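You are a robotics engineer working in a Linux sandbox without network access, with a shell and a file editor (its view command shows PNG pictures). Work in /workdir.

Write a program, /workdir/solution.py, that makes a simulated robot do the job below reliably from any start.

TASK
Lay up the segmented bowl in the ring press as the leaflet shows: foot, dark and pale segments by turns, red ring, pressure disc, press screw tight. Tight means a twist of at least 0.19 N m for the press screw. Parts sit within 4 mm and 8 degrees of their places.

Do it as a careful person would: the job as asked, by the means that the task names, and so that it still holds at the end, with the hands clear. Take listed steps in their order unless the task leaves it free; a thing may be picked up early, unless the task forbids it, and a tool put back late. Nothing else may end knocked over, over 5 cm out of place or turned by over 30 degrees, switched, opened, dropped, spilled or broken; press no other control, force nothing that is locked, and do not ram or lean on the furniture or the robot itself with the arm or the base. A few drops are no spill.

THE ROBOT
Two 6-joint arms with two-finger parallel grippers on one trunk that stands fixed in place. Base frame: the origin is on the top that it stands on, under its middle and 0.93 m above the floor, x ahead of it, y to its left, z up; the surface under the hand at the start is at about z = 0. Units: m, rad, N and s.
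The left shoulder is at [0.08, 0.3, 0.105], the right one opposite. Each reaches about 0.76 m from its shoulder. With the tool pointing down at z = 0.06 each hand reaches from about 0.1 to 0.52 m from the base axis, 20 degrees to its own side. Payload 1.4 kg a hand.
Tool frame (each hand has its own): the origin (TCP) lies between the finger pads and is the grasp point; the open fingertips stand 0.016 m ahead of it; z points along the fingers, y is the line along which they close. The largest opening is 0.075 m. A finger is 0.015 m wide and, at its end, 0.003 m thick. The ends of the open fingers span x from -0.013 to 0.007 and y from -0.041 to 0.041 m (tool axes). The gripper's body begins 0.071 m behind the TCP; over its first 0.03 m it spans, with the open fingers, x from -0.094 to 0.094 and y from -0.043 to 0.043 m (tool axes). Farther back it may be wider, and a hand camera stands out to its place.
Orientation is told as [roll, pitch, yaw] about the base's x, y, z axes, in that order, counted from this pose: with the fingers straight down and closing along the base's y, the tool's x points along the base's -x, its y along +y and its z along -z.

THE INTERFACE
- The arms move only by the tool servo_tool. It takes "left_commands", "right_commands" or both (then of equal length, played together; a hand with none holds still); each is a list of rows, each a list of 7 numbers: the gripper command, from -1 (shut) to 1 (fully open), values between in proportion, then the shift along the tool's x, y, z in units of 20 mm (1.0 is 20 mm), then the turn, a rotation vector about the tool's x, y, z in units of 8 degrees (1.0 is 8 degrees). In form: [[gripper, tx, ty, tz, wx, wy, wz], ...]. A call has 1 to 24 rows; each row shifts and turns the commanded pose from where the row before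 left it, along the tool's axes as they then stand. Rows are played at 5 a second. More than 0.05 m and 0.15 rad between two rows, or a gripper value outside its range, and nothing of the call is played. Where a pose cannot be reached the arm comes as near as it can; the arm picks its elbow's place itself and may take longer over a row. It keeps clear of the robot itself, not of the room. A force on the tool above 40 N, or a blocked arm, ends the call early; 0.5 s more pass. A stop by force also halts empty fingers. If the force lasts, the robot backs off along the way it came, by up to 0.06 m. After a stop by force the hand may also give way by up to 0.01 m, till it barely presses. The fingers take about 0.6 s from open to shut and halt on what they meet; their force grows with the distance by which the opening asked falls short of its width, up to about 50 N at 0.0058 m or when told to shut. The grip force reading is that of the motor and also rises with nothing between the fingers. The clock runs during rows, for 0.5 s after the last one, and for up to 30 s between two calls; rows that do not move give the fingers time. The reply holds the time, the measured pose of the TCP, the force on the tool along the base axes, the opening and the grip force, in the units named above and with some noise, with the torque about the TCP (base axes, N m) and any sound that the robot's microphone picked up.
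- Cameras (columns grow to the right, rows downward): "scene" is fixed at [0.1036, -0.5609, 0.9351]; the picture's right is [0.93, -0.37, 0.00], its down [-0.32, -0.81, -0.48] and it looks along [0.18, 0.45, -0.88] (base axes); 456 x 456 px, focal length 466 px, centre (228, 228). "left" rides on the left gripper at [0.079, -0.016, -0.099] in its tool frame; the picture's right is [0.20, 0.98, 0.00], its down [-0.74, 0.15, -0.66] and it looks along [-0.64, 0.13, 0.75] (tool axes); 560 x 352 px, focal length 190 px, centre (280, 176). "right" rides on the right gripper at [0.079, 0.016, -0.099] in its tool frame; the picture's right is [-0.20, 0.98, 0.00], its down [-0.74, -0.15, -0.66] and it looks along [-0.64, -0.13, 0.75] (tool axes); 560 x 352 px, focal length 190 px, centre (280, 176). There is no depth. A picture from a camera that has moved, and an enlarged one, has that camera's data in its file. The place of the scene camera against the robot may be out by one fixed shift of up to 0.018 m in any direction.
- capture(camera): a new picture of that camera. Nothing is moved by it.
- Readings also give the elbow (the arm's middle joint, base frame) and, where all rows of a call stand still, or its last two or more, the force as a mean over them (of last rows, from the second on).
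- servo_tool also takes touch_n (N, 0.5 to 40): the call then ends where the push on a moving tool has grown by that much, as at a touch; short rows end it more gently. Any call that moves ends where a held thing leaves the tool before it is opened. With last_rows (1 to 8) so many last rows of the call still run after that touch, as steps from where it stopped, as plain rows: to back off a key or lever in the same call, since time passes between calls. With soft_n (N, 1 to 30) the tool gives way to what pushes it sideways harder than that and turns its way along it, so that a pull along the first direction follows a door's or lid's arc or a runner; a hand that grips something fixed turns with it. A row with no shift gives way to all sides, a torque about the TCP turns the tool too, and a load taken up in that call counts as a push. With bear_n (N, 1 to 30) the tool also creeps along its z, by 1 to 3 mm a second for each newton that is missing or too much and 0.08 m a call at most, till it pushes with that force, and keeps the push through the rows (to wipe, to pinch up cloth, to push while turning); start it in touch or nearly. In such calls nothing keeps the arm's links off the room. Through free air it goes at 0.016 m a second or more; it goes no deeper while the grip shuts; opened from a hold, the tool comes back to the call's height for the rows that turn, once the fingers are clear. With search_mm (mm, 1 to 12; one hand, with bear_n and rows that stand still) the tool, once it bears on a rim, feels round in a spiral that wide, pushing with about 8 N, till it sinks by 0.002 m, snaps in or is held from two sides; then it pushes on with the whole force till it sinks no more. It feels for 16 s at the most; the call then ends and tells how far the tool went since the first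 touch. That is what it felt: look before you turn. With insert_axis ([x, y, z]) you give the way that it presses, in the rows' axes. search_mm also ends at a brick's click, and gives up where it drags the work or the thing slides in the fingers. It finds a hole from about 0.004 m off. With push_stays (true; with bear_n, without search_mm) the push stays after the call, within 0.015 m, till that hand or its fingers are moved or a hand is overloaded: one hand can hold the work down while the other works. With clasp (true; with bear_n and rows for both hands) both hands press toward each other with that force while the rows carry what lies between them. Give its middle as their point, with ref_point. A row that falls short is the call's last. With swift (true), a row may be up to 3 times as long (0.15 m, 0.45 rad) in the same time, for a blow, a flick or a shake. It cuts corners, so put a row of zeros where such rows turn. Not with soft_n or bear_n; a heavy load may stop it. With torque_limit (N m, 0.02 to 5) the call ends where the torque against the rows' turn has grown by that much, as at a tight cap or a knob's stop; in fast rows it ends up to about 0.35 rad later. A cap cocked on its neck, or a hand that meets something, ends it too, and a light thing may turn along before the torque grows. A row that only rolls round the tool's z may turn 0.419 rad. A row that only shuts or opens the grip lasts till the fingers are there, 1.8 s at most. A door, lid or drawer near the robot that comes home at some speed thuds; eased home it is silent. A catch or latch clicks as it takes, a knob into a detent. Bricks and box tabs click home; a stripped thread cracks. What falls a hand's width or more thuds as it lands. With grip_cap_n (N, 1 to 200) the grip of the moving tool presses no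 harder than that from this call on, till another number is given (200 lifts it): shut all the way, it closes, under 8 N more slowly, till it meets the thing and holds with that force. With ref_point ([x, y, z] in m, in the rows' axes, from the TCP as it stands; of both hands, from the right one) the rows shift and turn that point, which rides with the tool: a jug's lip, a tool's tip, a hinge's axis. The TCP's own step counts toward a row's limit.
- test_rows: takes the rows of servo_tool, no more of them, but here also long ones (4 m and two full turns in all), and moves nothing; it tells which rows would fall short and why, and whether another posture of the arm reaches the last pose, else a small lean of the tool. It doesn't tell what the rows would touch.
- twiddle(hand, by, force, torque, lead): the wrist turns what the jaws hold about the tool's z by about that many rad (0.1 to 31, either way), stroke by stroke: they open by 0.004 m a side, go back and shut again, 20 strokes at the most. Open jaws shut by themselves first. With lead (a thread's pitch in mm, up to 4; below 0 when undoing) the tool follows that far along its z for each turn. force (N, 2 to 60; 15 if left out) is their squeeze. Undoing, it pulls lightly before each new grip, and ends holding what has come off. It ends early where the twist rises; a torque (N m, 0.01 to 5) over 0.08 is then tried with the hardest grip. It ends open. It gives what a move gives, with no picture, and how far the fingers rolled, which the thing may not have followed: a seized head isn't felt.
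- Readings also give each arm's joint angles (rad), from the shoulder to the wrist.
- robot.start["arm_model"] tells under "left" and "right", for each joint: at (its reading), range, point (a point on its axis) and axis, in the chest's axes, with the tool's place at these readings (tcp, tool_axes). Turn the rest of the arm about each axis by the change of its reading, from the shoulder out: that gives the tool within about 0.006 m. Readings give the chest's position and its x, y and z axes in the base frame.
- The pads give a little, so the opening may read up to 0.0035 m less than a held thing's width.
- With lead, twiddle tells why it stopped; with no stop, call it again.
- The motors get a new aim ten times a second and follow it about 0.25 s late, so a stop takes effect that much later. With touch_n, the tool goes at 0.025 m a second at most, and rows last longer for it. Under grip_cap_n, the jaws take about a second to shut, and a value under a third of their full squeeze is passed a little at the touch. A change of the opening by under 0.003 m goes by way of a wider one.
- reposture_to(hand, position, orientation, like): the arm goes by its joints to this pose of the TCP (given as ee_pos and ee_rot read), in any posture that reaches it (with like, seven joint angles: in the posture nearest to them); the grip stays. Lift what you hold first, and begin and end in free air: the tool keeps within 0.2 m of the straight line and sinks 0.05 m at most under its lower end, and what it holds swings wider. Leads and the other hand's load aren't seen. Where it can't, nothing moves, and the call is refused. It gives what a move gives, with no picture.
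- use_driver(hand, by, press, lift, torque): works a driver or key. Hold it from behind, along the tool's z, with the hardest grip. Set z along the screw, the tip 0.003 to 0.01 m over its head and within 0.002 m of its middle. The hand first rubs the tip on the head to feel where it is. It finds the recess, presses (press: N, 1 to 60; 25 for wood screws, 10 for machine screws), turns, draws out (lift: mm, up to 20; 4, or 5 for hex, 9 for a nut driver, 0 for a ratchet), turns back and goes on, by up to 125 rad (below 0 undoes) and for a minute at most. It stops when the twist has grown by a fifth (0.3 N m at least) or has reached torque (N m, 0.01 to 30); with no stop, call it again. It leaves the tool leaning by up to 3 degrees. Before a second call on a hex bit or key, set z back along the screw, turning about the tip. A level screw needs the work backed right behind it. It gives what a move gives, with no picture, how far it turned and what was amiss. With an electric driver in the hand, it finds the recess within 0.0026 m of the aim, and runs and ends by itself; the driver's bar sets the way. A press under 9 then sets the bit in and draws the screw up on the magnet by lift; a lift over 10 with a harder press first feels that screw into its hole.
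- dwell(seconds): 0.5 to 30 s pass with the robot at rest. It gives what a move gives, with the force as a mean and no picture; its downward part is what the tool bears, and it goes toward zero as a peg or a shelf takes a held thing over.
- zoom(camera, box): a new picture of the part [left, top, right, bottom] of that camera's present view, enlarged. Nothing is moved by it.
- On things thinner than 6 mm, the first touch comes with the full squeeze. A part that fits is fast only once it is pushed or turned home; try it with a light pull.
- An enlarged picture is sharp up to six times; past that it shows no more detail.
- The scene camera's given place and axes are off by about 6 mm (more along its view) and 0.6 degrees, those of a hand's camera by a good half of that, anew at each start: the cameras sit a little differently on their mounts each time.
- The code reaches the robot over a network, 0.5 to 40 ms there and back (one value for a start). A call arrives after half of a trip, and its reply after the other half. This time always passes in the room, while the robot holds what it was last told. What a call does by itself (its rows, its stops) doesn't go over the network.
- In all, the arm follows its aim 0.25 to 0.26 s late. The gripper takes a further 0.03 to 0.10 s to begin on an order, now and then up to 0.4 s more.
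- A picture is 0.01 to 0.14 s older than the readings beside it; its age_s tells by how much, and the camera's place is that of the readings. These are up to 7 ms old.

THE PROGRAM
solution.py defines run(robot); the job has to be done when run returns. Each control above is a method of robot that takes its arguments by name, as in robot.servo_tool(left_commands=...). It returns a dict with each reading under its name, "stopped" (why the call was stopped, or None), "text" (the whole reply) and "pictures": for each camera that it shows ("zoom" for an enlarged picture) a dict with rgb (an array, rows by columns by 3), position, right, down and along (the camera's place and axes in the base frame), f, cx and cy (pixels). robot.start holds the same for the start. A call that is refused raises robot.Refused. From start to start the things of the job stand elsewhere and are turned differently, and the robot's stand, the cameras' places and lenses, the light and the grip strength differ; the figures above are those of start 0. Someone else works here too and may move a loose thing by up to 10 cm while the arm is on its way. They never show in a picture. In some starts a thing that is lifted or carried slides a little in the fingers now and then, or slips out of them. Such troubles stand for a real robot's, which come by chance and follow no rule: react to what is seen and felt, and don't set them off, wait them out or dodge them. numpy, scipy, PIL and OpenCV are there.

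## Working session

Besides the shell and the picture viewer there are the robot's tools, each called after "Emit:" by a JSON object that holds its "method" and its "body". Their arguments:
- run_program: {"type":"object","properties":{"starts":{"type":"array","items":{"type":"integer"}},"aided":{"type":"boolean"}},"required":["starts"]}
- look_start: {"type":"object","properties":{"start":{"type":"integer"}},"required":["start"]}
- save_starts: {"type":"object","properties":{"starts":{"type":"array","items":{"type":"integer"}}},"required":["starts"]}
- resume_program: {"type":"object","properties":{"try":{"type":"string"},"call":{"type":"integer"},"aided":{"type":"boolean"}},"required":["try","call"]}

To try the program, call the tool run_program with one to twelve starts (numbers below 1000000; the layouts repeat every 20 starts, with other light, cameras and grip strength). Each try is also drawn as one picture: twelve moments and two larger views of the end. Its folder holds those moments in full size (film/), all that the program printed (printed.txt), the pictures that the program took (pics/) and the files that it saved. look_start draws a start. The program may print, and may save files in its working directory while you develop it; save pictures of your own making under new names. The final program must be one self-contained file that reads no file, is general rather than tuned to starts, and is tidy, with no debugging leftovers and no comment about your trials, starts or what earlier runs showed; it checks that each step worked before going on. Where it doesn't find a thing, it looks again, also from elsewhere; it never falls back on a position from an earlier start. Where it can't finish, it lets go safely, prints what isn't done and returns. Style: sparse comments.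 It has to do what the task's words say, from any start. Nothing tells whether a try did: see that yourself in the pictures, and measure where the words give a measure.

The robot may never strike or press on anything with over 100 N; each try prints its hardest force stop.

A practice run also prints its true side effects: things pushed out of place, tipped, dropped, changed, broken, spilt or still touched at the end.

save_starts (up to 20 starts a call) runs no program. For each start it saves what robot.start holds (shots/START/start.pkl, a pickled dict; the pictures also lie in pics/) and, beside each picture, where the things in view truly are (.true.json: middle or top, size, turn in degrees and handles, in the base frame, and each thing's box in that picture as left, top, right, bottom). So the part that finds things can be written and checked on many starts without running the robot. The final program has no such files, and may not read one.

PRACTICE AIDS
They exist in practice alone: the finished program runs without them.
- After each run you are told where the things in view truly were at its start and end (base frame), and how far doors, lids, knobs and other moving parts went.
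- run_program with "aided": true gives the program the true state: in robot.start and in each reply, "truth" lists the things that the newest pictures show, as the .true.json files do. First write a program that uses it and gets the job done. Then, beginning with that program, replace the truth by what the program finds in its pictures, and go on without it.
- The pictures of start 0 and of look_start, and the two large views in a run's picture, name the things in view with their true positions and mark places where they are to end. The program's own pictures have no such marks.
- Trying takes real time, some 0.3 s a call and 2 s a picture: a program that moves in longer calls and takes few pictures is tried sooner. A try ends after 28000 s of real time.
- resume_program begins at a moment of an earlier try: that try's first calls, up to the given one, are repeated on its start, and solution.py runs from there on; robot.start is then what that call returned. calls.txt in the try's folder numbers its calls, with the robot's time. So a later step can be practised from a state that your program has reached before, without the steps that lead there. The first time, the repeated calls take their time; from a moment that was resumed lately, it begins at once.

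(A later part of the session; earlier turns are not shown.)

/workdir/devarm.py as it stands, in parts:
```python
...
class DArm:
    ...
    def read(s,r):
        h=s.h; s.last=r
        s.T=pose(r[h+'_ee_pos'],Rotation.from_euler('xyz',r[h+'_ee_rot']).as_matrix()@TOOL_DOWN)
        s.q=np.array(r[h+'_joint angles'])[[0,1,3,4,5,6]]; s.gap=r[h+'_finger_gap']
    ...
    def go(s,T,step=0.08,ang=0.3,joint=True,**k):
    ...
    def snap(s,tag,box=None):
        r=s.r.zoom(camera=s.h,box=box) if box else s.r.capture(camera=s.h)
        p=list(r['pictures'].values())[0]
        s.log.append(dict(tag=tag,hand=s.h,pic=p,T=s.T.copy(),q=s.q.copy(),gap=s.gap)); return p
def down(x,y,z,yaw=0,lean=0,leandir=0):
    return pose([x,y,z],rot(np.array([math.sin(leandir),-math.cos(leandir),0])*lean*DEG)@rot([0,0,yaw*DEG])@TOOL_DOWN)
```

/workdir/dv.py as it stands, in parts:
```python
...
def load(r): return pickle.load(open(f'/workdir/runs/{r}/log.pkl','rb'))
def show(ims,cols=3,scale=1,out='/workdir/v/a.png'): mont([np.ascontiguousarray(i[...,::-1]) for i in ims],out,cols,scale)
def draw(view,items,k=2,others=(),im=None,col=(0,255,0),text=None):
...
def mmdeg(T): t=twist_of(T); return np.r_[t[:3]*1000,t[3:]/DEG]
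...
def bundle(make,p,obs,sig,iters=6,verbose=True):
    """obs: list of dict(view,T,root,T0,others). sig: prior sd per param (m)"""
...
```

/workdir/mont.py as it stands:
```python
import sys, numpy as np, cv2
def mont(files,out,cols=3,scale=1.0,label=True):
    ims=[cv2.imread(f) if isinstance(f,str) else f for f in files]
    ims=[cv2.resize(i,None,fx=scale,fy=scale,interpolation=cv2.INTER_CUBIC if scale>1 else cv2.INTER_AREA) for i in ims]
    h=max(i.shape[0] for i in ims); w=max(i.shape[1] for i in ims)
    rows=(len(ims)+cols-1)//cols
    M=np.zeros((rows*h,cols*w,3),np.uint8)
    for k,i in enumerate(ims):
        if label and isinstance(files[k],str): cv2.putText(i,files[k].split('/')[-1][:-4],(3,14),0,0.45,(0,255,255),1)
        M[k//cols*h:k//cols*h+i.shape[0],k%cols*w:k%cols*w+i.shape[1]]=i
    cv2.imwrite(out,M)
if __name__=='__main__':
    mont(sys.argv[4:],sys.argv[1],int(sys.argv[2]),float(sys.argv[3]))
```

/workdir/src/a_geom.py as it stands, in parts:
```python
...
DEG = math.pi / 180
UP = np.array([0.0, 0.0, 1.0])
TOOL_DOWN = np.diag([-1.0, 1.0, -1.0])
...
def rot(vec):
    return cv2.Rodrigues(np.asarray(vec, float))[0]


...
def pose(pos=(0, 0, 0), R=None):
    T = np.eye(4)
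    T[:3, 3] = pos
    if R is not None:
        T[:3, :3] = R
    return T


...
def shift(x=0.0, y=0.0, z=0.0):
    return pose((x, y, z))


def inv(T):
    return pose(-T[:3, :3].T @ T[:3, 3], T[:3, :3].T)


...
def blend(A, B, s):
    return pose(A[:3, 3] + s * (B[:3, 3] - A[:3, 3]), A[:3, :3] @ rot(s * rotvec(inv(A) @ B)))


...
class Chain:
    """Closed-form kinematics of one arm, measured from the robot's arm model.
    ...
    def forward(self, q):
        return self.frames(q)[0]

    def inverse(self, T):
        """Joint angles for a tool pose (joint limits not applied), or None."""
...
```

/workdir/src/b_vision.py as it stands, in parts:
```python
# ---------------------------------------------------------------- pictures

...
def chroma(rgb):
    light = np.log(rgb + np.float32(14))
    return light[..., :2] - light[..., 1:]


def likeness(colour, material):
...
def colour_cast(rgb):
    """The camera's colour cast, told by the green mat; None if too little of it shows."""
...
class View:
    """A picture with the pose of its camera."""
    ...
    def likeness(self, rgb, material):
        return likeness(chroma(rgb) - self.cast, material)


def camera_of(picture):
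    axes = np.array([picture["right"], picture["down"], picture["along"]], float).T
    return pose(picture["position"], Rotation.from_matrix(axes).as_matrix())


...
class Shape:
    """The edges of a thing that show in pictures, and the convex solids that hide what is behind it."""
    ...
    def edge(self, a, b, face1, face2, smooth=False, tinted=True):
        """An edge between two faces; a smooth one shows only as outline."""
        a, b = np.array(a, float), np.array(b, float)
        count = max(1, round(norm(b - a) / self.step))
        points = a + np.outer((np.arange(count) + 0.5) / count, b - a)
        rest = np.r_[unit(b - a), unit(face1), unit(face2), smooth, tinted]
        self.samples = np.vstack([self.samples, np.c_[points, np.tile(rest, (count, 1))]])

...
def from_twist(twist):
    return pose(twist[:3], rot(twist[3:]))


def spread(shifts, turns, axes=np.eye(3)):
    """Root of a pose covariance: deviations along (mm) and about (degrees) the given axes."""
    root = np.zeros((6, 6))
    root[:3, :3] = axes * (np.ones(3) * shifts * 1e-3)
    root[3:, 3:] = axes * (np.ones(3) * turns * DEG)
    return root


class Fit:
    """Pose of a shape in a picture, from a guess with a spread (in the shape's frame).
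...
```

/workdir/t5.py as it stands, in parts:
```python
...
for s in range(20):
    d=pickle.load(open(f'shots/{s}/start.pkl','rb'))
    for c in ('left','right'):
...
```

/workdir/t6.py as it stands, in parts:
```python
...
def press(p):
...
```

View /workdir/v/a.png

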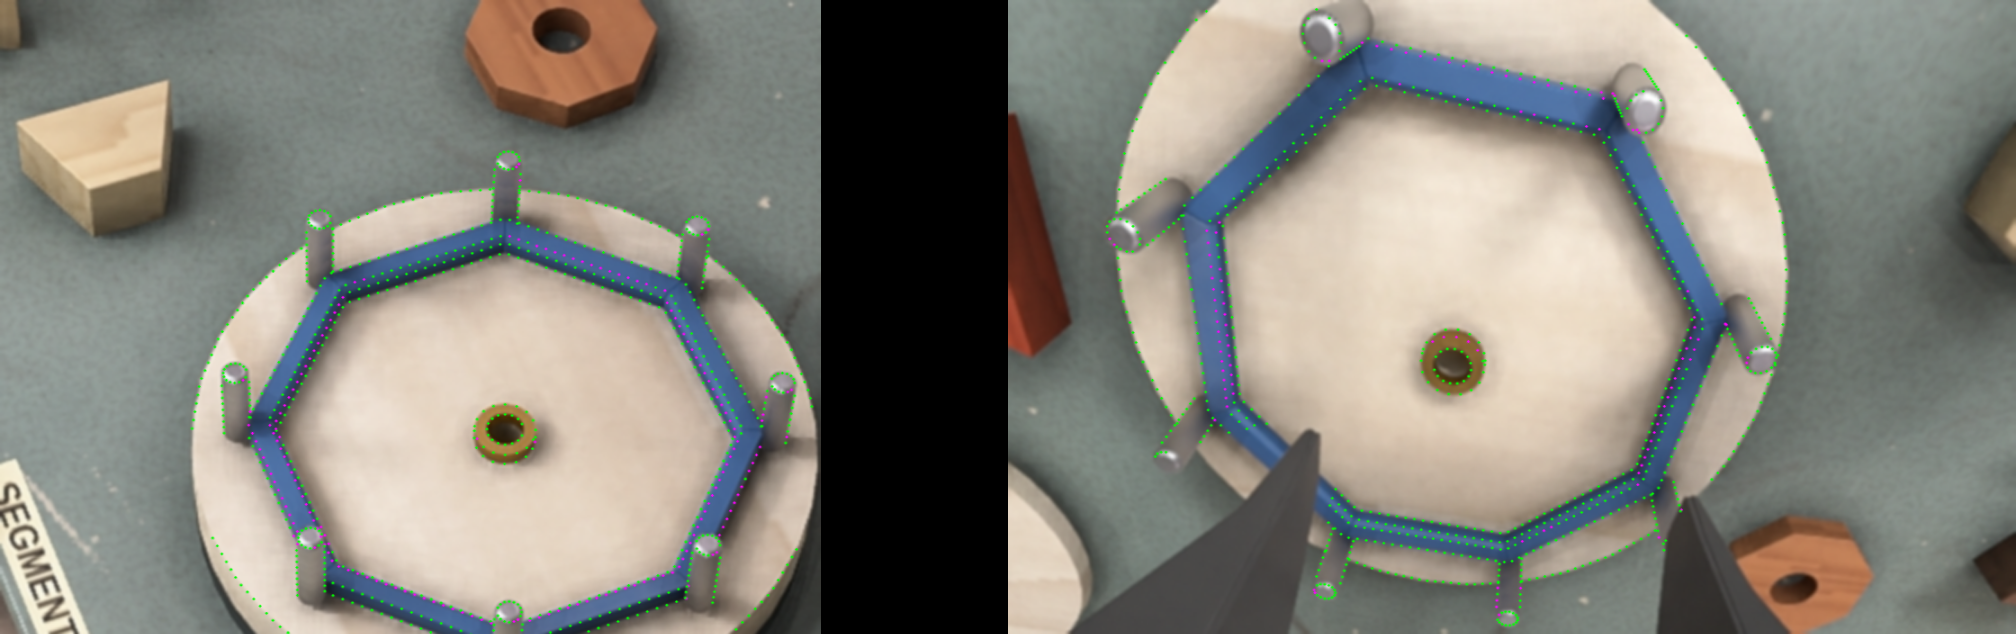

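```bash
cd /workdir; cat > t7.py <<'E'
from dv import *
from scipy.optimize import least_squares
p,obs=pickle.load(open('v/press.pkl','rb'))
for s in (0,1,3,6):
  st=load('006_start%d'%s)['start']
  for h in ('left','right'):
    O=[o for o in obs if o['s']==s and o['e'].get('hand')==h and o['e']['tag']=='pressz']
    O1=[o for o in obs if o['s']==s and o['e'].get('hand')==h and o['e']['tag']=='press']
    if len(O)<8: continue
    if s==0 and h=='left':
        D=np.array([mmdeg(inv(a['T'])@b['T']) for a,b in zip(O,O1)]); print('zoom vs full',D.mean(0),D.std(0))
    c=Chain(st['arm_model'][h],np.array(st['chest position']))
    P=pose([0.36,-0.01+{0:0,1:0,3:-.1,6:-.2}[s],0.042])
    Q=np.array([c.inverse(o['e']['T']) for o in O]); dirs=np.sign(np.diff(np.vstack([Q[0]+[-.5,0,0,0,0,0],Q]),axis=0))
    for name,sg in (('off',[2,0,0,0]),('off+base',[2,1,0,0]),('+backlash',[2,1,1,0]),('+gain',[2,1,0,2])):
        def res(x,pr=True):
            r=[]
            for o,q,d in zip(O,Q,dirs):
                X=inv(o['e']['T'])@o['cam']
                T=pose(c.base)@from_twist(x[12:18]*np.r_[[.003]*3,[.5*DEG]*3]*sg[1])@pose(-c.base)@c.forward(q+x[:6]*DEG*sg[0]+x[18:24]*d*DEG*sg[2]*.5+x[24:30]*(q-Q.mean(0))*0.01*sg[3])@from_twist(x[6:12]*np.r_[[.002]*3,[.3*DEG]*3])@X
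                r.append(mmdeg(inv(P)@T@inv(o['cam'])@o['T']))
            r=np.array(r)
            return np.r_[(r/[.5,.5,.5,.2,.2,.2]).ravel(),x] if pr else r
        x=least_squares(res,np.zeros(30)).x
        print(s,h,name.ljust(10),res(x,False).std(0),'q',x[:6]*sg[0],'cam',x[6:9]*2, x[18:24]*.5 if sg[2] else x[24:]*sg[3] if sg[3] else '')
E
python3 t7.py
```

```text
zoom vs full [-0.03  0.    0.07  0.05  0.01 -0.  ] [0.26 0.37 0.24 0.13 0.13 0.46]
0 left off        [1.4  0.97 1.24 0.12 0.15 0.54] q [-0.42  1.58 -0.64  0.94  0.49 -4.1 ] cam [ 1.68  1.25 -5.9 ] 
0 left off+base   [1.02 0.68 0.56 0.12 0.13 0.51] q [ 0.16 -0.02  0.46  1.73 -0.61 -3.54] cam [ 1.3   1.92 -1.59] 
0 left +backlash  [0.72 0.59 0.46 0.11 0.1  0.13] q [ 0.45 -0.12 -0.01  2.25 -0.04 -3.25] cam [ 0.92  2.01 -1.27] [-0.1   0.01 -0.07 -0.13  0.01 -0.48]
0 left +gain      [0.95 0.59 0.49 0.13 0.12 0.43] q [ 0.12  0.24 -0.29  1.97 -0.78 -3.59] cam [ 0.78  1.96 -0.7 ] [-1.96 -0.83 -0.74 -1.65  0.9  -0.29]
0 right off        [0.51 0.88 0.73 0.1  0.09 0.44] q [ 0.6   1.46 -0.4  -0.25  2.71 -0.76] cam [ 2.59  0.36 -5.36] 
0 right off+base   [0.39 0.83 0.57 0.09 0.1  0.44] q [ 0.25  0.61  0.33  0.11  2.42 -1.06] cam [ 2.36  0.48 -2.66] 
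0 right +backlash  [0.35 0.53 0.4  0.07 0.1  0.24] q [ 0.28  0.44  0.28  0.15  2.29 -0.99] cam [ 1.86  0.31 -1.64] [-0.12 -0.07 -0.05 -0.1   0.   -0.26]
0 right +gain      [0.27 0.74 0.57 0.07 0.09 0.41] q [ 0.3   0.6  -0.32  0.56  2.58 -1.01] cam [ 1.97  0.5  -1.08] [-1.47 -0.37 -0.57 -1.8  -0.4  -0.18]
1 left off        [0.95 0.68 0.41 0.08 0.14 0.24] q [ 0.54  0.16  0.13 -0.25  0.85  0.1 ] cam [-0.75 -2.61 -0.83] 
1 left off+base   [0.75 0.67 0.26 0.09 0.14 0.21] q [ 0.45  0.46 -0.22  0.01  0.05  0.07] cam [-0.75 -2.41 -1.46] 
1 left +backlash  [0.58 0.44 0.18 0.08 0.14 0.11] q [ 0.64  0.29 -0.45  0.22  0.03  0.29] cam [-0.88 -2.42 -0.37] [-0.05 -0.03  0.05 -0.05  0.07 -0.15]
1 left +gain      [0.73 0.6  0.28 0.08 0.13 0.18] q [ 0.4   0.18 -0.15  0.11 -0.06  0.03] cam [-1.06 -2.39 -0.7 ] [-0.78  0.08 -0.5  -0.88  0.31 -0.09]
1 right off        [0.69 0.78 0.95 0.09 0.13 0.18] q [ 0.51 -1.82  2.01 -1.71 -0.11  2.4 ] cam [-0.3  -2.06  4.54] 
1 right off+base   [0.5  0.5  0.23 0.09 0.09 0.18] q [ 0.31 -0.09 -0.1  -1.53 -0.14  2.23] cam [-0.04 -2.15 -0.23] 
1 right +backlash  [0.42 0.4  0.16 0.11 0.12 0.13] q [ 0.24 -0.28 -0.02 -1.43 -0.31  2.16] cam [-0.1  -2.2  -0.01] [ 0.01  0.03  0.01 -0.02  0.08 -0.11]
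1 right +gain      [0.47 0.51 0.2  0.09 0.08 0.18] q [ 0.34 -0.71  0.43 -1.46 -0.06  2.26] cam [-0.05 -2.09  0.7 ] [ 0.51  0.66 -0.38 -0.8   0.42 -0.1 ]
3 right off        [1.27 0.69 1.14 0.41 0.91 0.22] q [-1.21  0.97 -0.01  1.13 -0.94  2.02] cam [-1.8  -0.98  0.35] 
3 right off+base   [0.66 0.59 0.97 0.4  0.88 0.19] q [-0.31  0.86  0.07  2.17 -1.74  2.83] cam [-2.3  -1.56 -0.96] 
3 right +backlash  [0.76 0.55 0.74 0.38 0.83 0.16] q [-0.55  0.16  0.25  2.33 -1.71  2.6 ] cam [-2.46 -1.61  0.12] [-0.01  0.12  0.14  0.01  0.07 -0.09]
3 right +gain      [0.55 0.59 0.9  0.39 0.85 0.14] q [-0.35  1.38  0.05  1.54 -1.62  2.79] cam [-2.98 -1.65 -1.56] [-2.77 -2.27 -2.23 -0.21  0.76  0.02]
6 right off        [0.32 0.44 0.12 0.1  0.08 0.14] q [ 0.57 -0.57  1.01 -1.14  1.46  1.2 ] cam [-2.3  -0.19 -0.16] 
6 right off+base   [0.28 0.37 0.16 0.1  0.08 0.15] q [ 0.41 -0.46  0.67 -0.79  1.53  1.07] cam [-2.32 -0.08 -0.74] 
6 right +backlash  [0.2  0.2  0.08 0.1  0.08 0.04] q [ 0.52 -0.42  0.51 -0.71  1.38  1.2 ] cam [-2.58 -0.26 -0.6 ] [-0.09  0.01 -0.01 -0.01 -0.02 -0.05]
6 right +gain      [0.18 0.33 0.15 0.1  0.07 0.11] q [ 0.44 -0.52  0.45 -0.57  1.63  1.1 ] cam [-2.53 -0.09 -0.12] [-0.71  0.33 -0.2  -0.53 -0.31 -0.11]
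```

```bash
cd /workdir; python3 - <<'E'
import re
s=open('src/b_vision.py').read()
s=s.replace('''        return likeness(chroma(rgb) - self.cast, material)
''','''        colour = chroma(rgb) - self.cast
        if material == "black":
            grey = np.exp(-0.5 * (colour ** 2).sum(axis=-1) / 0.06 ** 2)
            return grey * np.clip((105 - rgb[..., 1]) / 25, 0, 1)
        return likeness(colour, material)
''')
open('src/b_vision.py','w').write(s)
E
cat > t8.py <<'E'
from dv import *
def fingers(p,gap=0.075):
    s=Shape('black',0.0015)
    for sg in (1,-1):
        P=lambda x,y,z:(x,sg*(gap/2+y),z)
        Y=np.array([0,sg,0.]); X=np.array([1.,0,0])
        A,B,E=P(p['ax'],0,p['az']),P(p['bx'],0,p['bz']),P(p['ex'],0,-0.03)
        F,K,S=P(p['ax'],p['fy'],p['az']),P(p['kx'],p['ky'],p['kz']),P(p['sx'],p['sy'],-0.04)
        s.step=0.0015
        s.edge(A,B,-Y,UP); s.edge(B,E,-Y,(-.8,0,.6)); s.edge(F,K,X,Y+.3*UP); s.edge(K,S,X,Y+.8*UP-X*0.3)
        s.step=0.0005
        s.edge(A,F,X,UP)
    return s
p=dict(ax=.006,az=.016,bx=-.007,bz=.016,ex=-.04,fy=.003,kx=.008,ky=.009,kz=-.008,sx=.011,sy=.028)
obs=[]
sh=fingers(p)
for s in range(20):
    d=pickle.load(open(f'shots/{s}/start.pkl','rb'))
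    for h in ('left','right'):
        pic=d['pictures'][h]; cast=colour_cast(pic['rgb']); v=View(pic,camera_of(pic),np.zeros(2) if cast is None else cast)
        T=pose(d[h+'_ee_pos'],Rotation.from_euler('xyz',d[h+'_ee_rot']).as_matrix()@TOOL_DOWN)
        f=Fit(v,sh,T,spread(2.5,.3))
        obs.append(dict(view=v,T=f.T,T0=T,root=spread(2.5,.3),s=s,h=h))
for k in range(3):
    p=bundle(fingers,p,obs,{},6)
    for o in obs: o['T']=Fit(o['view'],fingers(p),o['T0'],o['root']).T
D=np.array([mmdeg(inv(o['T0'])@o['T']) for o in obs]); print(D.mean(0),D.std(0),np.abs(D).max(0)); print(np.array([o['fit'].score for o in obs]))
sh=fingers(p)
show([draw(o['view'],[(sh,o['T'])],3)[380:830,420:1260] for o in obs[:4]],2,1)
for s in (0,1,3,6):
  L=load('006_start%d'%s)['log']
  for h in ('left','right'):
    R=[]
    for e in L:
        if e.get('hand')==h and e['tag'] in('f75','survey','pressz'):
            v=View(e['pic'],camera_of(e['pic']),np.zeros(2)); f=Fit(v,sh,e['T'],spread(2.5,.3)); R.append(np.r_[mmdeg(inv(e['T'])@f.T)[:3],f.score])
    R=np.array(R); print(s,h,np.median(R,0),R.std(0))
E
python3 t8.py
```

```text
score 0.614 ax=6.17(0.39) az=12.93(0.38) bx=-6.33(0.41) bz=12.19(0.39) ex=-36.32(0.46) fy=2.50(0.05) kx=10.18(0.40) ky=6.90(0.10) kz=-24.43(0.40) sx=-15.52(1.19) sy=50.01(1.67)
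score 0.806 ax=5.78(0.39) az=14.24(0.40) bx=-6.80(0.40) bz=14.20(0.41) ex=-38.21(0.48) fy=2.58(0.06) kx=7.99(0.40) ky=6.33(0.09) kz=-15.51(0.46) sx=8.77(0.43) sy=15.74(0.26)
score 0.809 ax=6.10(0.39) az=14.23(0.40) bx=-6.43(0.40) bz=14.31(0.41) ex=-37.92(0.48) fy=2.60(0.06) kx=8.33(0.40) ky=6.21(0.09) kz=-15.25(0.45) sx=9.35(0.43) sy=15.44(0.26)
[ 0.03  0.41  0.   -0.01  0.   -0.02] [3.08 2.52 3.03 0.35 0.12 0.17] [7.09 5.78 8.35 0.72 0.29 0.42]
[0.79 0.81 0.78 0.82 0.79 0.8  0.86 0.81 0.75 0.8  0.81 0.84 0.83 0.81 0.84 0.81 0.78 0.76 0.83 0.8  0.81 0.77 0.83 0.8  0.86 0.81 0.83 0.82 0.8  0.77 0.82 0.81 0.78
 0.82 0.81 0.81 0.83 0.82 0.81 0.81]
0 left [-1.41 -1.88  2.7   0.77] [0.47 0.33 0.5  0.04]
0 right [-2.45  0.18  1.17  0.76] [0.74 0.82 0.38 0.04]
1 left [0.22 2.53 3.01 0.73] [0.27 0.26 0.37 0.04]
1 right [-0.56  2.59 -0.32  0.81] [0.88 0.63 0.2  0.04]
3 left [-3.68  2.1  -0.85  0.83] [0.38 0.2  0.27 0.03]
3 right [ 2.25  1.98 -1.8   0.77] [0.47 0.68 0.21 0.03]
6 left [ 4.53 -2.37  1.37  0.85] [1.33 0.17 2.41 0.23]
6 right [ 2.52  0.76 -0.51  0.78] [0.46 0.83 0.37 0.04]
```

View /workdir/v/a.png

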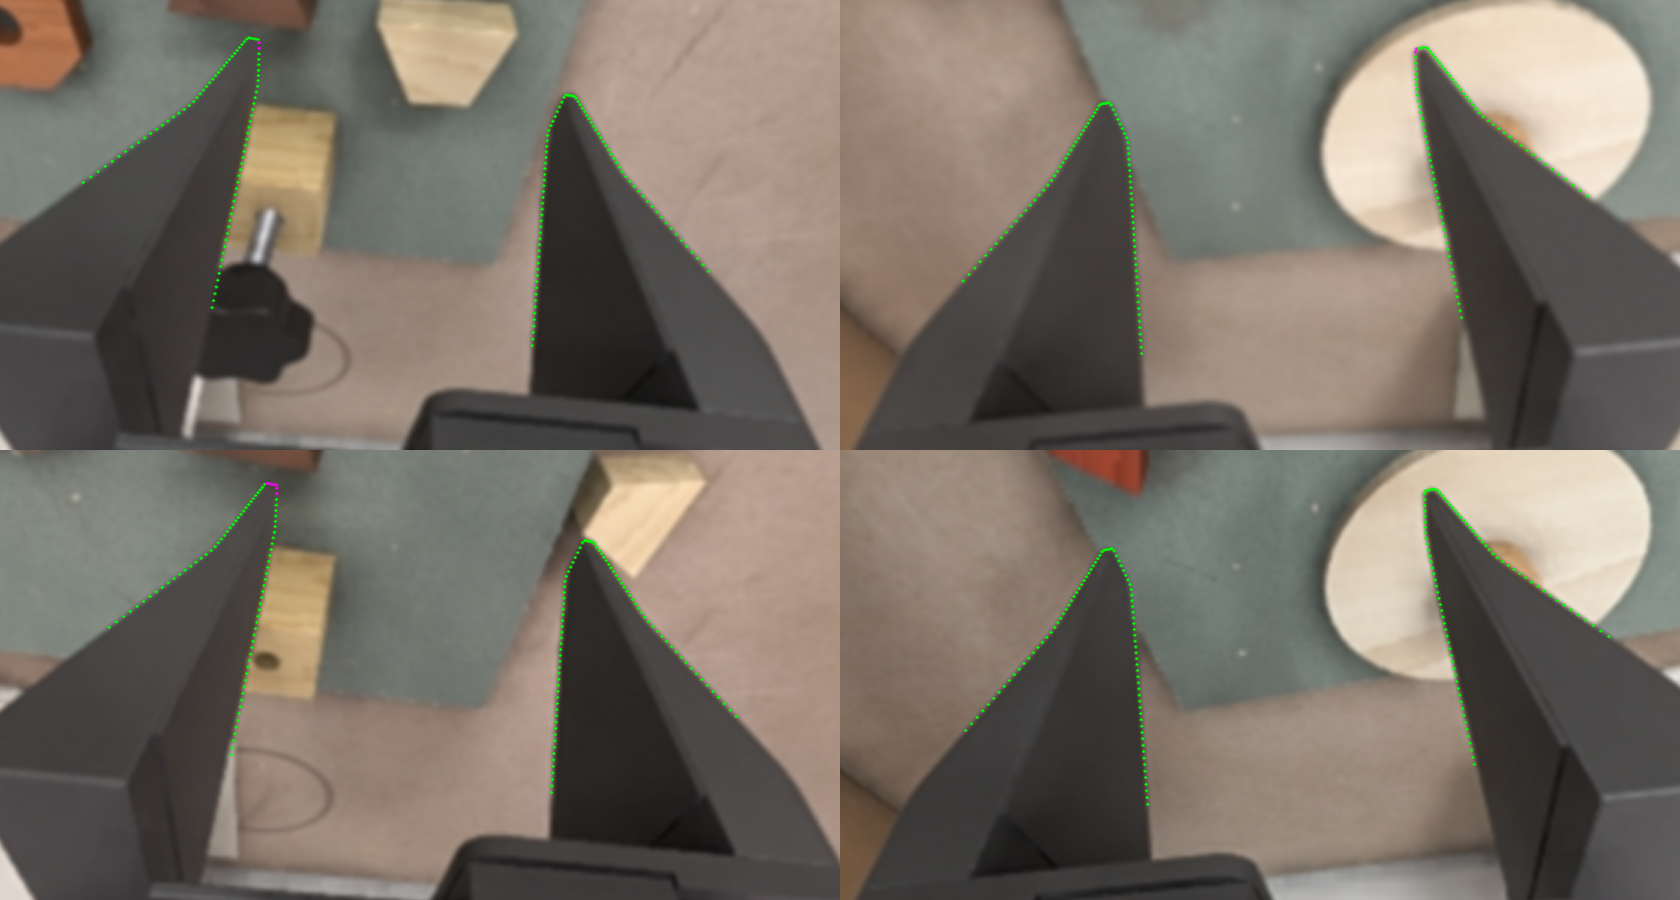

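```bash
cd /workdir; cat > solution.py <<'E'
import sys; sys.path.insert(0,'/workdir')
from devarm import *
import os
def run(robot):
    st=int(os.getcwd().split('start')[-1])
    py={0:0,1:0,2:0.1,3:-0.1,5:-0.2,6:-0.2,14:-0.1,16:0,19:0.1,4:0}[st%20]-0.01
    log=[]; t0=time.time()
    A={h:DArm(robot,h,log) for h in ('left','right')}
    moves=[]
    for a in A.values():
        def play(rows,a=a,orig=a.play,**k):
            r=orig(rows,**k)
            for w in rows: a.cmd=a.cmd@pose(np.array(w[1:4])*0.02,rot(np.array(w[4:])*8*DEG))
            moves.append(dict(h=a.h,cmd=a.cmd.copy(),T=a.T.copy(),F=r[a.h+'_ft_force'],n=len(log)))
            return r
        a.play=play
    for h,a in A.items():
        sg=1 if h=='left' else -1
        T=a.T.copy(); T[2,3]+=0.05; T[:3,:3]=rot([0,-12*DEG,0])@T[:3,:3]
        a.go(T,0.04,0.14,joint=False)
        a.go(down(0.25,0.45*sg,0.2,35*sg,15,0.6*sg))
    a=A['left']
    S=np.array([0.5,py+0.21,0.05])
    for yaw,back,z in ((0,0.03,0.2),(50,0.0,0.2),(-70,0.0,0.2)):
        az=math.atan2(S[1]-0.3,S[0]-0.06); 
        T=down(S[0]-(0.06+back)*math.cos(az),S[1]-(0.06+back)*math.sin(az),z,yaw+az/DEG,22,az)
        if a.go(T) is None: continue
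        p=a.snap('screw'); d=S-p['position']; z=d@p['along']; u,v=p['cx']+p['f']*(d@p['right'])/z, p['cy']+p['f']*(d@p['down'])/z
        u=np.clip(u,140,420); v=np.clip(v,88,264)
        a.snap('screwz',[int(u-140),int(v-88),int(u+140),int(v+88)])
    a.go(down(0.25,0.45,0.2,35,15,0.6))
    p=robot.start['pictures']['scene']
    for P,w in (([0.36,py,0.04],0.12),([0.49,py+0.21,0.05],0.11),([0.49,py-0.21,0.03],0.09)):
        d=np.array(P)-p['position']; z=d@p['along']; u,v=p['cx']+p['f']*(d@p['right'])/z, p['cy']+p['f']*(d@p['down'])/z; k=w*p['f']/z
        log.append(dict(tag='scenez',pic=robot.zoom(camera='scene',box=[max(0,int(u-k)),max(0,int(v-k)),int(u+k),int(v+k)])['pictures']['zoom']))
    h='left' if py>-0.05 else 'right'; a=A[h]; sg=1 if h=='left' else -1
    rng=np.random.default_rng(st)
    az=math.atan2(py-0.3*sg,0.3)
    for yaw in (0,90*sg):
        T0=down(0.36-0.03*math.cos(az),py-0.03*math.sin(az),0.11,yaw+az/DEG,10,az)
        a.go(T0@shift(z=-0.03)); a.go(T0); a.snap('m',[93,0,467,235])
        for i in range(24):
            k=rng.choice([0.3,1,1,3])
            T=a.T@pose(rng.normal(size=3)*0.001*k,rot(rng.normal(size=3)*0.4*DEG*k))
            T=blend(T,T0,0.15)
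            a.go(T,0.05,0.15); moves[-1]['want']=T; a.snap('m',[93,0,467,235])
    pickle.dump(dict(log=log,start=robot.start,moves=moves),open('log.pkl','wb'))
E
```

```text
(no output)
```

Emit:
{"method": "run_program", "body": {"starts": [0,1,3,6,16,19]}}

```text
start 0: the program ran to its end; ended at 54 s after 119 calls; force stops 0; side effects: none; picture: runs/007_start0/film.png
truly, at the start (base frame, m): eight-sided bowl foot middle [0.443, 0.14, 0.018], turned 93.0 degrees; walnut bowl segment middle [0.188, 0.055, 0.013], turned 101.0 degrees; maple bowl segment middle [0.265, 0.23, 0.025], turned -90.0 degrees; walnut bowl segment middle [0.227, 0.344, 0.025], turned -139.0 degrees; maple bowl segment middle [0.29, 0.141, 0.025], turned -2.0 degrees; walnut bowl segment middle [0.335, 0.23, 0.025], turned -90.0 degrees; maple bowl segment middle [0.335, 0.315, 0.025], turned -90.0 degrees; walnut bowl segment middle [0.405, 0.236, 0.025], turned -90.0 degrees; maple bowl segment middle [0.43, 0.311, 0.025], turned 93.0 degrees; red bowl segment middle [0.178, -0.149, 0.013], turned 22.0 degrees; red bowl segment middle [0.269, -0.239, 0.025], turned 123.0 degrees; red bowl segment middle [0.182, -0.294, 0.013], turned 44.0 degrees; red bowl segment middle [0.241, -0.431, 0.013], turned 62.0 degrees; red bowl segment middle [0.358, -0.152, 0.025], turned 0.0 degrees; red bowl segment middle [0.358, -0.217, 0.025], turned 0.0 degrees; red bowl segment middle [0.358, -0.282, 0.025], turned 0.0 degrees
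truly, at the end (base frame, m): eight-sided bowl foot middle [0.443, 0.14, 0.018], turned 93.0 degrees; walnut bowl segment middle [0.188, 0.055, 0.013], turned 101.0 degrees; maple bowl segment middle [0.265, 0.23, 0.025], turned -90.0 degrees; walnut bowl segment middle [0.227, 0.344, 0.025], turned -139.0 degrees; maple bowl segment middle [0.29, 0.141, 0.025], turned -2.0 degrees; walnut bowl segment middle [0.335, 0.23, 0.025], turned -90.0 degrees; maple bowl segment middle [0.335, 0.315, 0.025], turned -90.0 degrees; walnut bowl segment middle [0.405, 0.236, 0.025], turned -90.0 degrees; maple bowl segment middle [0.43, 0.311, 0.025], turned 93.0 degrees; red bowl segment middle [0.178, -0.149, 0.013], turned 22.0 degrees; red bowl segment middle [0.269, -0.239, 0.025], turned 123.0 degrees; red bowl segment middle [0.182, -0.294, 0.013], turned 44.0 degrees; red bowl segment middle [0.241, -0.431, 0.013], turned 62.0 degrees; red bowl segment middle [0.358, -0.152, 0.025], turned 0.0 degrees; red bowl segment middle [0.358, -0.217, 0.025], turned 0.0 degrees; red bowl segment middle [0.358, -0.282, 0.025], turned 0.0 degrees

start 1: the program ran to its end; ended at 52 s after 119 calls; force stops 0; side effects: none; picture: runs/007_start1/film.png
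truly, at the start (base frame, m): eight-sided bowl foot middle [0.41, 0.147, 0.018], turned -90.0 degrees; walnut bowl segment middle [0.177, 0.208, 0.013], turned 89.0 degrees; maple bowl segment middle [0.265, 0.23, 0.025], turned -90.0 degrees; walnut bowl segment middle [0.252, 0.342, 0.025], turned -89.0 degrees; maple bowl segment middle [0.335, 0.145, 0.025], turned -90.0 degrees; walnut bowl segment middle [0.328, 0.241, 0.025], turned 5.0 degrees; maple bowl segment middle [0.334, 0.295, 0.025], turned -172.0 degrees; walnut bowl segment middle [0.405, 0.236, 0.025], turned -90.0 degrees; maple bowl segment middle [0.426, 0.387, 0.013], turned -8.0 degrees; red bowl segment middle [0.215, -0.091, 0.025], turned 40.0 degrees; red bowl segment middle [0.269, -0.227, 0.025], turned 175.0 degrees; red bowl segment middle [0.176, -0.288, 0.017], turned -159.0 degrees; red bowl segment middle [0.23, -0.365, 0.025], turned -46.0 degrees; red bowl segment middle [0.358, -0.152, 0.025], turned 0.0 degrees; red bowl segment middle [0.358, -0.217, 0.025], turned 0.0 degrees; red bowl segment middle [0.358, -0.282, 0.025], turned 0.0 degrees
truly, at the end (base frame, m): eight-sided bowl foot middle [0.41, 0.147, 0.018], turned -90.0 degrees; walnut bowl segment middle [0.177, 0.208, 0.013], turned 89.0 degrees; maple bowl segment middle [0.265, 0.23, 0.025], turned -90.0 degrees; walnut bowl segment middle [0.252, 0.342, 0.025], turned -89.0 degrees; maple bowl segment middle [0.335, 0.145, 0.025], turned -90.0 degrees; walnut bowl segment middle [0.328, 0.241, 0.025], turned 5.0 degrees; maple bowl segment middle [0.334, 0.295, 0.025], turned -172.0 degrees; walnut bowl segment middle [0.405, 0.236, 0.025], turned -90.0 degrees; maple bowl segment middle [0.426, 0.387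, 0.013], turned -8.0 degrees; red bowl segment middle [0.215, -0.091, 0.025], turned 40.0 degrees; red bowl segment middle [0.269, -0.227, 0.025], turned 175.0 degrees; red bowl segment middle [0.176, -0.288, 0.017], turned -159.0 degrees; red bowl segment middle [0.23, -0.365, 0.025], turned -46.0 degrees; red bowl segment middle [0.358, -0.152, 0.025], turned 0.0 degrees; red bowl segment middle [0.358, -0.282, 0.025], turned 0.0 degrees; red bowl segment middle [0.38, -0.35, 0.025], turned -22.0 degrees

start 3: the program ran to its end; ended at 53 s after 119 calls; force stops 0; side effects: none; picture: runs/007_start3/film.png
truly, at the start (base frame, m): eight-sided bowl foot middle [0.41, 0.047, 0.018], turned -90.0 degrees; walnut bowl segment middle [0.211, 0.028, 0.025], turned -62.0 degrees; maple bowl segment middle [0.171, 0.137, 0.013], turned -75.0 degrees; walnut bowl segment middle [0.199, 0.22, 0.02], turned -82.0 degrees; maple bowl segment middle [0.335, 0.045, 0.025], turned -90.0 degrees; walnut bowl segment middle [0.339, 0.111, 0.025], turned 172.0 degrees; maple bowl segment middle [0.333, 0.263, 0.025], turned -161.0 degrees; walnut bowl segment middle [0.405, 0.136, 0.025], turned -90.0 degrees; maple bowl segment middle [0.405, 0.22, 0.025], turned -90.0 degrees; red bowl segment middle [0.265, -0.317, 0.025], turned 0.0 degrees; red bowl segment middle [0.28, -0.418, 0.025], turned -55.0 degrees; red bowl segment middle [0.169, -0.449, 0.013], turned 82.0 degrees; red bowl segment middle [0.358, -0.252, 0.025], turned 0.0 degrees; red bowl segment middle [0.358, -0.317, 0.025], turned 0.0 degrees; red bowl segment middle [0.358, -0.382, 0.025], turned 0.0 degrees; red bowl segment middle [0.32, -0.505, 0.019], turned -31.0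 degrees
truly, at the end (base frame, m): eight-sided bowl foot middle [0.41, 0.047, 0.018], turned -90.0 degrees; walnut bowl segment middle [0.211, 0.028, 0.025], turned -62.0 degrees; maple bowl segment middle [0.171, 0.137, 0.013], turned -75.0 degrees; walnut bowl segment middle [0.199, 0.22, 0.02], turned -82.0 degrees; maple bowl segment middle [0.335, 0.045, 0.025], turned -90.0 degrees; walnut bowl segment middle [0.339, 0.111, 0.025], turned 172.0 degrees; maple bowl segment middle [0.333, 0.263, 0.025], turned -161.0 degrees; walnut bowl segment middle [0.405, 0.136, 0.025], turned -90.0 degrees; maple bowl segment middle [0.405, 0.22, 0.025], turned -90.0 degrees; red bowl segment middle [0.18, -0.243, 0.017], turned -163.0 degrees; red bowl segment middle [0.265, -0.317, 0.025], turned 0.0 degrees; red bowl segment middle [0.28, -0.418, 0.025], turned -55.0 degrees; red bowl segment middle [0.169, -0.449, 0.013], turned 82.0 degrees; red bowl segment middle [0.358, -0.252, 0.025], turned 0.0 degrees; red bowl segment middle [0.358, -0.317, 0.025], turned 0.0 degrees; red bowl segment middle [0.358, -0.382, 0.025], turned 0.0 degrees

start 6: the program ran to its end; ended at 56 s after 119 calls; force stops 0; side effects: none; picture: runs/007_start6/film.png
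truly, at the start (base frame, m): eight-sided bowl foot middle [0.41, -0.053, 0.018], turned -90.0 degrees; walnut bowl segment middle [0.177, -0.095, 0.013], turned -120.0 degrees; maple bowl segment middle [0.201, 0.01, 0.022], turned 24.0 degrees; walnut bowl segment middle [0.188, 0.142, 0.013], turned 12.0 degrees; maple bowl segment middle [0.335, -0.055, 0.025], turned -90.0 degrees; walnut bowl segment middle [0.33, 0.012, 0.025], turned 44.0 degrees; maple bowl segment middle [0.335, 0.115, 0.025], turned -90.0 degrees; walnut bowl segment middle [0.405, 0.036, 0.025], turned -90.0 degrees; maple bowl segment middle [0.418, 0.148, 0.025], turned -163.0 degrees; red bowl segment middle [0.174, -0.386, 0.013], turned 121.0 degrees; red bowl segment middle [0.265, -0.417, 0.025], turned 0.0 degrees; red bowl segment middle [0.193, -0.491, 0.013], turned 88.0 degrees; red bowl segment middle [0.185, -0.594, 0.013], turned -100.0 degrees; red bowl segment middle [0.358, -0.352, 0.025], turned 0.0 degrees; red bowl segment middle [0.354, -0.409, 0.025], turned -28.0 degrees; red bowl segment middle [0.358, -0.482, 0.025], turned 0.0 degrees
truly, at the end (base frame, m): eight-sided bowl foot middle [0.41, -0.053, 0.018], turned -90.0 degrees; walnut bowl segment middle [0.177, -0.095, 0.013], turned -120.0 degrees; maple bowl segment middle [0.201, 0.01, 0.022], turned 24.0 degrees; maple bowl segment middle [0.335, -0.055, 0.025], turned -90.0 degrees; walnut bowl segment middle [0.33, 0.012, 0.025], turned 44.0 degrees; maple bowl segment middle [0.335, 0.115, 0.025], turned -90.0 degrees; walnut bowl segment middle [0.405, 0.036, 0.025], turned -90.0 degrees; maple bowl segment middle [0.418, 0.148, 0.025], turned -163.0 degrees; red bowl segment middle [0.174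, -0.386, 0.013], turned 121.0 degrees; red bowl segment middle [0.265, -0.417, 0.025], turned 0.0 degrees; red bowl segment middle [0.193, -0.491, 0.013], turned 88.0 degrees; red bowl segment middle [0.185, -0.594, 0.013], turned -100.0 degrees; red bowl segment middle [0.358, -0.352, 0.025], turned 0.0 degrees; red bowl segment middle [0.354, -0.409, 0.025], turned -28.0 degrees; red bowl segment middle [0.358, -0.482, 0.025], turned 0.0 degrees; red bowl segment middle [0.332, -0.548, 0.025], turned 46.0 degrees

start 16: the program ran to its end; ended at 52 s after 119 calls; force stops 0; side effects: none; picture: runs/007_start16/film.png
truly, at the start (base frame, m): eight-sided bowl foot middle [0.41, 0.147, 0.018], turned -90.0 degrees; walnut bowl segment middle [0.266, 0.13, 0.025], turned 99.0 degrees; maple bowl segment middle [0.223, 0.213, 0.025], turned 16.0 degrees; walnut bowl segment middle [0.256, 0.388, 0.017], turned -160.0 degrees; maple bowl segment middle [0.335, 0.145, 0.025], turned -90.0 degrees; walnut bowl segment middle [0.335, 0.23, 0.025], turned -90.0 degrees; maple bowl segment middle [0.36, 0.33, 0.025], turned 46.0 degrees; walnut bowl segment middle [0.405, 0.236, 0.025], turned -90.0 degrees; maple bowl segment middle [0.449, 0.379, 0.021], turned 56.0 degrees; red bowl segment middle [0.22, -0.064, 0.025], turned -47.0 degrees; red bowl segment middle [0.244, -0.242, 0.025], turned 105.0 degrees; red bowl segment middle [0.166, -0.278, 0.013], turned -178.0 degrees; red bowl segment middle [0.185, -0.347, 0.013], turned 108.0 degrees; red bowl segment middle [0.358, -0.152, 0.025], turned 0.0 degrees; red bowl segment middle [0.356, -0.202, 0.025], turned -8.0 degrees; red bowl segment middle [0.358, -0.282, 0.025],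 turned 0.0 degrees
truly, at the end (base frame, m): eight-sided bowl foot middle [0.41, 0.147, 0.018], turned -90.0 degrees; walnut bowl segment middle [0.266, 0.13, 0.025], turned 99.0 degrees; maple bowl segment middle [0.223, 0.213, 0.025], turned 16.0 degrees; walnut bowl segment middle [0.256, 0.388, 0.017], turned -160.0 degrees; maple bowl segment middle [0.335, 0.145, 0.025], turned -90.0 degrees; walnut bowl segment middle [0.335, 0.23, 0.025], turned -90.0 degrees; maple bowl segment middle [0.36, 0.33, 0.025], turned 46.0 degrees; walnut bowl segment middle [0.405, 0.236, 0.025], turned -90.0 degrees; maple bowl segment middle [0.449, 0.379, 0.021], turned 56.0 degrees; red bowl segment middle [0.22, -0.064, 0.025], turned -47.0 degrees; red bowl segment middle [0.244, -0.242, 0.025], turned 105.0 degrees; red bowl segment middle [0.166, -0.278, 0.013], turned -178.0 degrees; red bowl segment middle [0.185, -0.347, 0.013], turned 108.0 degrees; red bowl segment middle [0.358, -0.152, 0.025], turned 0.0 degrees; red bowl segment middle [0.356, -0.202, 0.025], turned -8.0 degrees; red bowl segment middle [0.358, -0.282, 0.025], turned 0.0 degrees

start 19: the program ran to its end; ended at 54 s after 119 calls; force stops 0; side effects: none; picture: runs/007_start19/film.png
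truly, at the start (base frame, m): eight-sided bowl foot middle [0.42, 0.261, 0.018], turned -75.0 degrees; walnut bowl segment middle [0.265, 0.245, 0.025], turned -90.0 degrees; maple bowl segment middle [0.229, 0.319, 0.025], turned -120.0 degrees; walnut bowl segment middle [0.222, 0.439, 0.025], turned -118.0 degrees; maple bowl segment middle [0.335, 0.245, 0.025], turned -90.0 degrees; walnut bowl segment middle [0.301, 0.316, 0.025], turned -143.0 degrees; maple bowl segment middle [0.375, 0.492, 0.017], turned 138.0 degrees; walnut bowl segment middle [0.405, 0.336, 0.025], turned -90.0 degrees; maple bowl segment middle [0.405, 0.42, 0.025], turned -90.0 degrees; red bowl segment middle [0.197, -0.039, 0.021], turned 143.0 degrees; red bowl segment middle [0.236, -0.125, 0.025], turned 16.0 degrees; red bowl segment middle [0.265, -0.182, 0.025], turned 0.0 degrees; red bowl segment middle [0.182, -0.21, 0.013], turned 50.0 degrees; red bowl segment middle [0.358, -0.052, 0.025], turned 0.0 degrees; red bowl segment middle [0.358, -0.117, 0.025], turned 0.0 degrees; red bowl segment middle [0.358, -0.182, 0.025], turned 0.0 degrees
truly, at the end (base frame, m): eight-sided bowl foot middle [0.42, 0.261, 0.018], turned -75.0 degrees; walnut bowl segment middle [0.265, 0.245, 0.025], turned -90.0 degrees; maple bowl segment middle [0.229, 0.319, 0.025], turned -120.0 degrees; walnut bowl segment middle [0.222, 0.439, 0.025], turned -118.0 degrees; maple bowl segment middle [0.335, 0.245, 0.025], turned -90.0 degrees; walnut bowl segment middle [0.301, 0.316, 0.025], turned -143.0 degrees; maple bowl segment middle [0.375, 0.492, 0.017], turned 138.0 degrees; walnut bowl segment middle [0.405, 0.336, 0.025], turned -90.0 degrees; maple bowl segment middle [0.405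, 0.42, 0.025], turned -90.0 degrees; red bowl segment middle [0.236, -0.125, 0.025], turned 16.0 degrees; red bowl segment middle [0.265, -0.182, 0.025], turned 0.0 degrees; red bowl segment middle [0.182, -0.21, 0.013], turned 50.0 degrees; red bowl segment middle [0.358, -0.052, 0.025], turned 0.0 degrees; red bowl segment middle [0.358, -0.117, 0.025], turned 0.0 degrees; red bowl segment middle [0.358, -0.182, 0.025], turned 0.0 degrees; red bowl segment middle [0.285, -0.336, 0.013], turned -38.0 degrees
```

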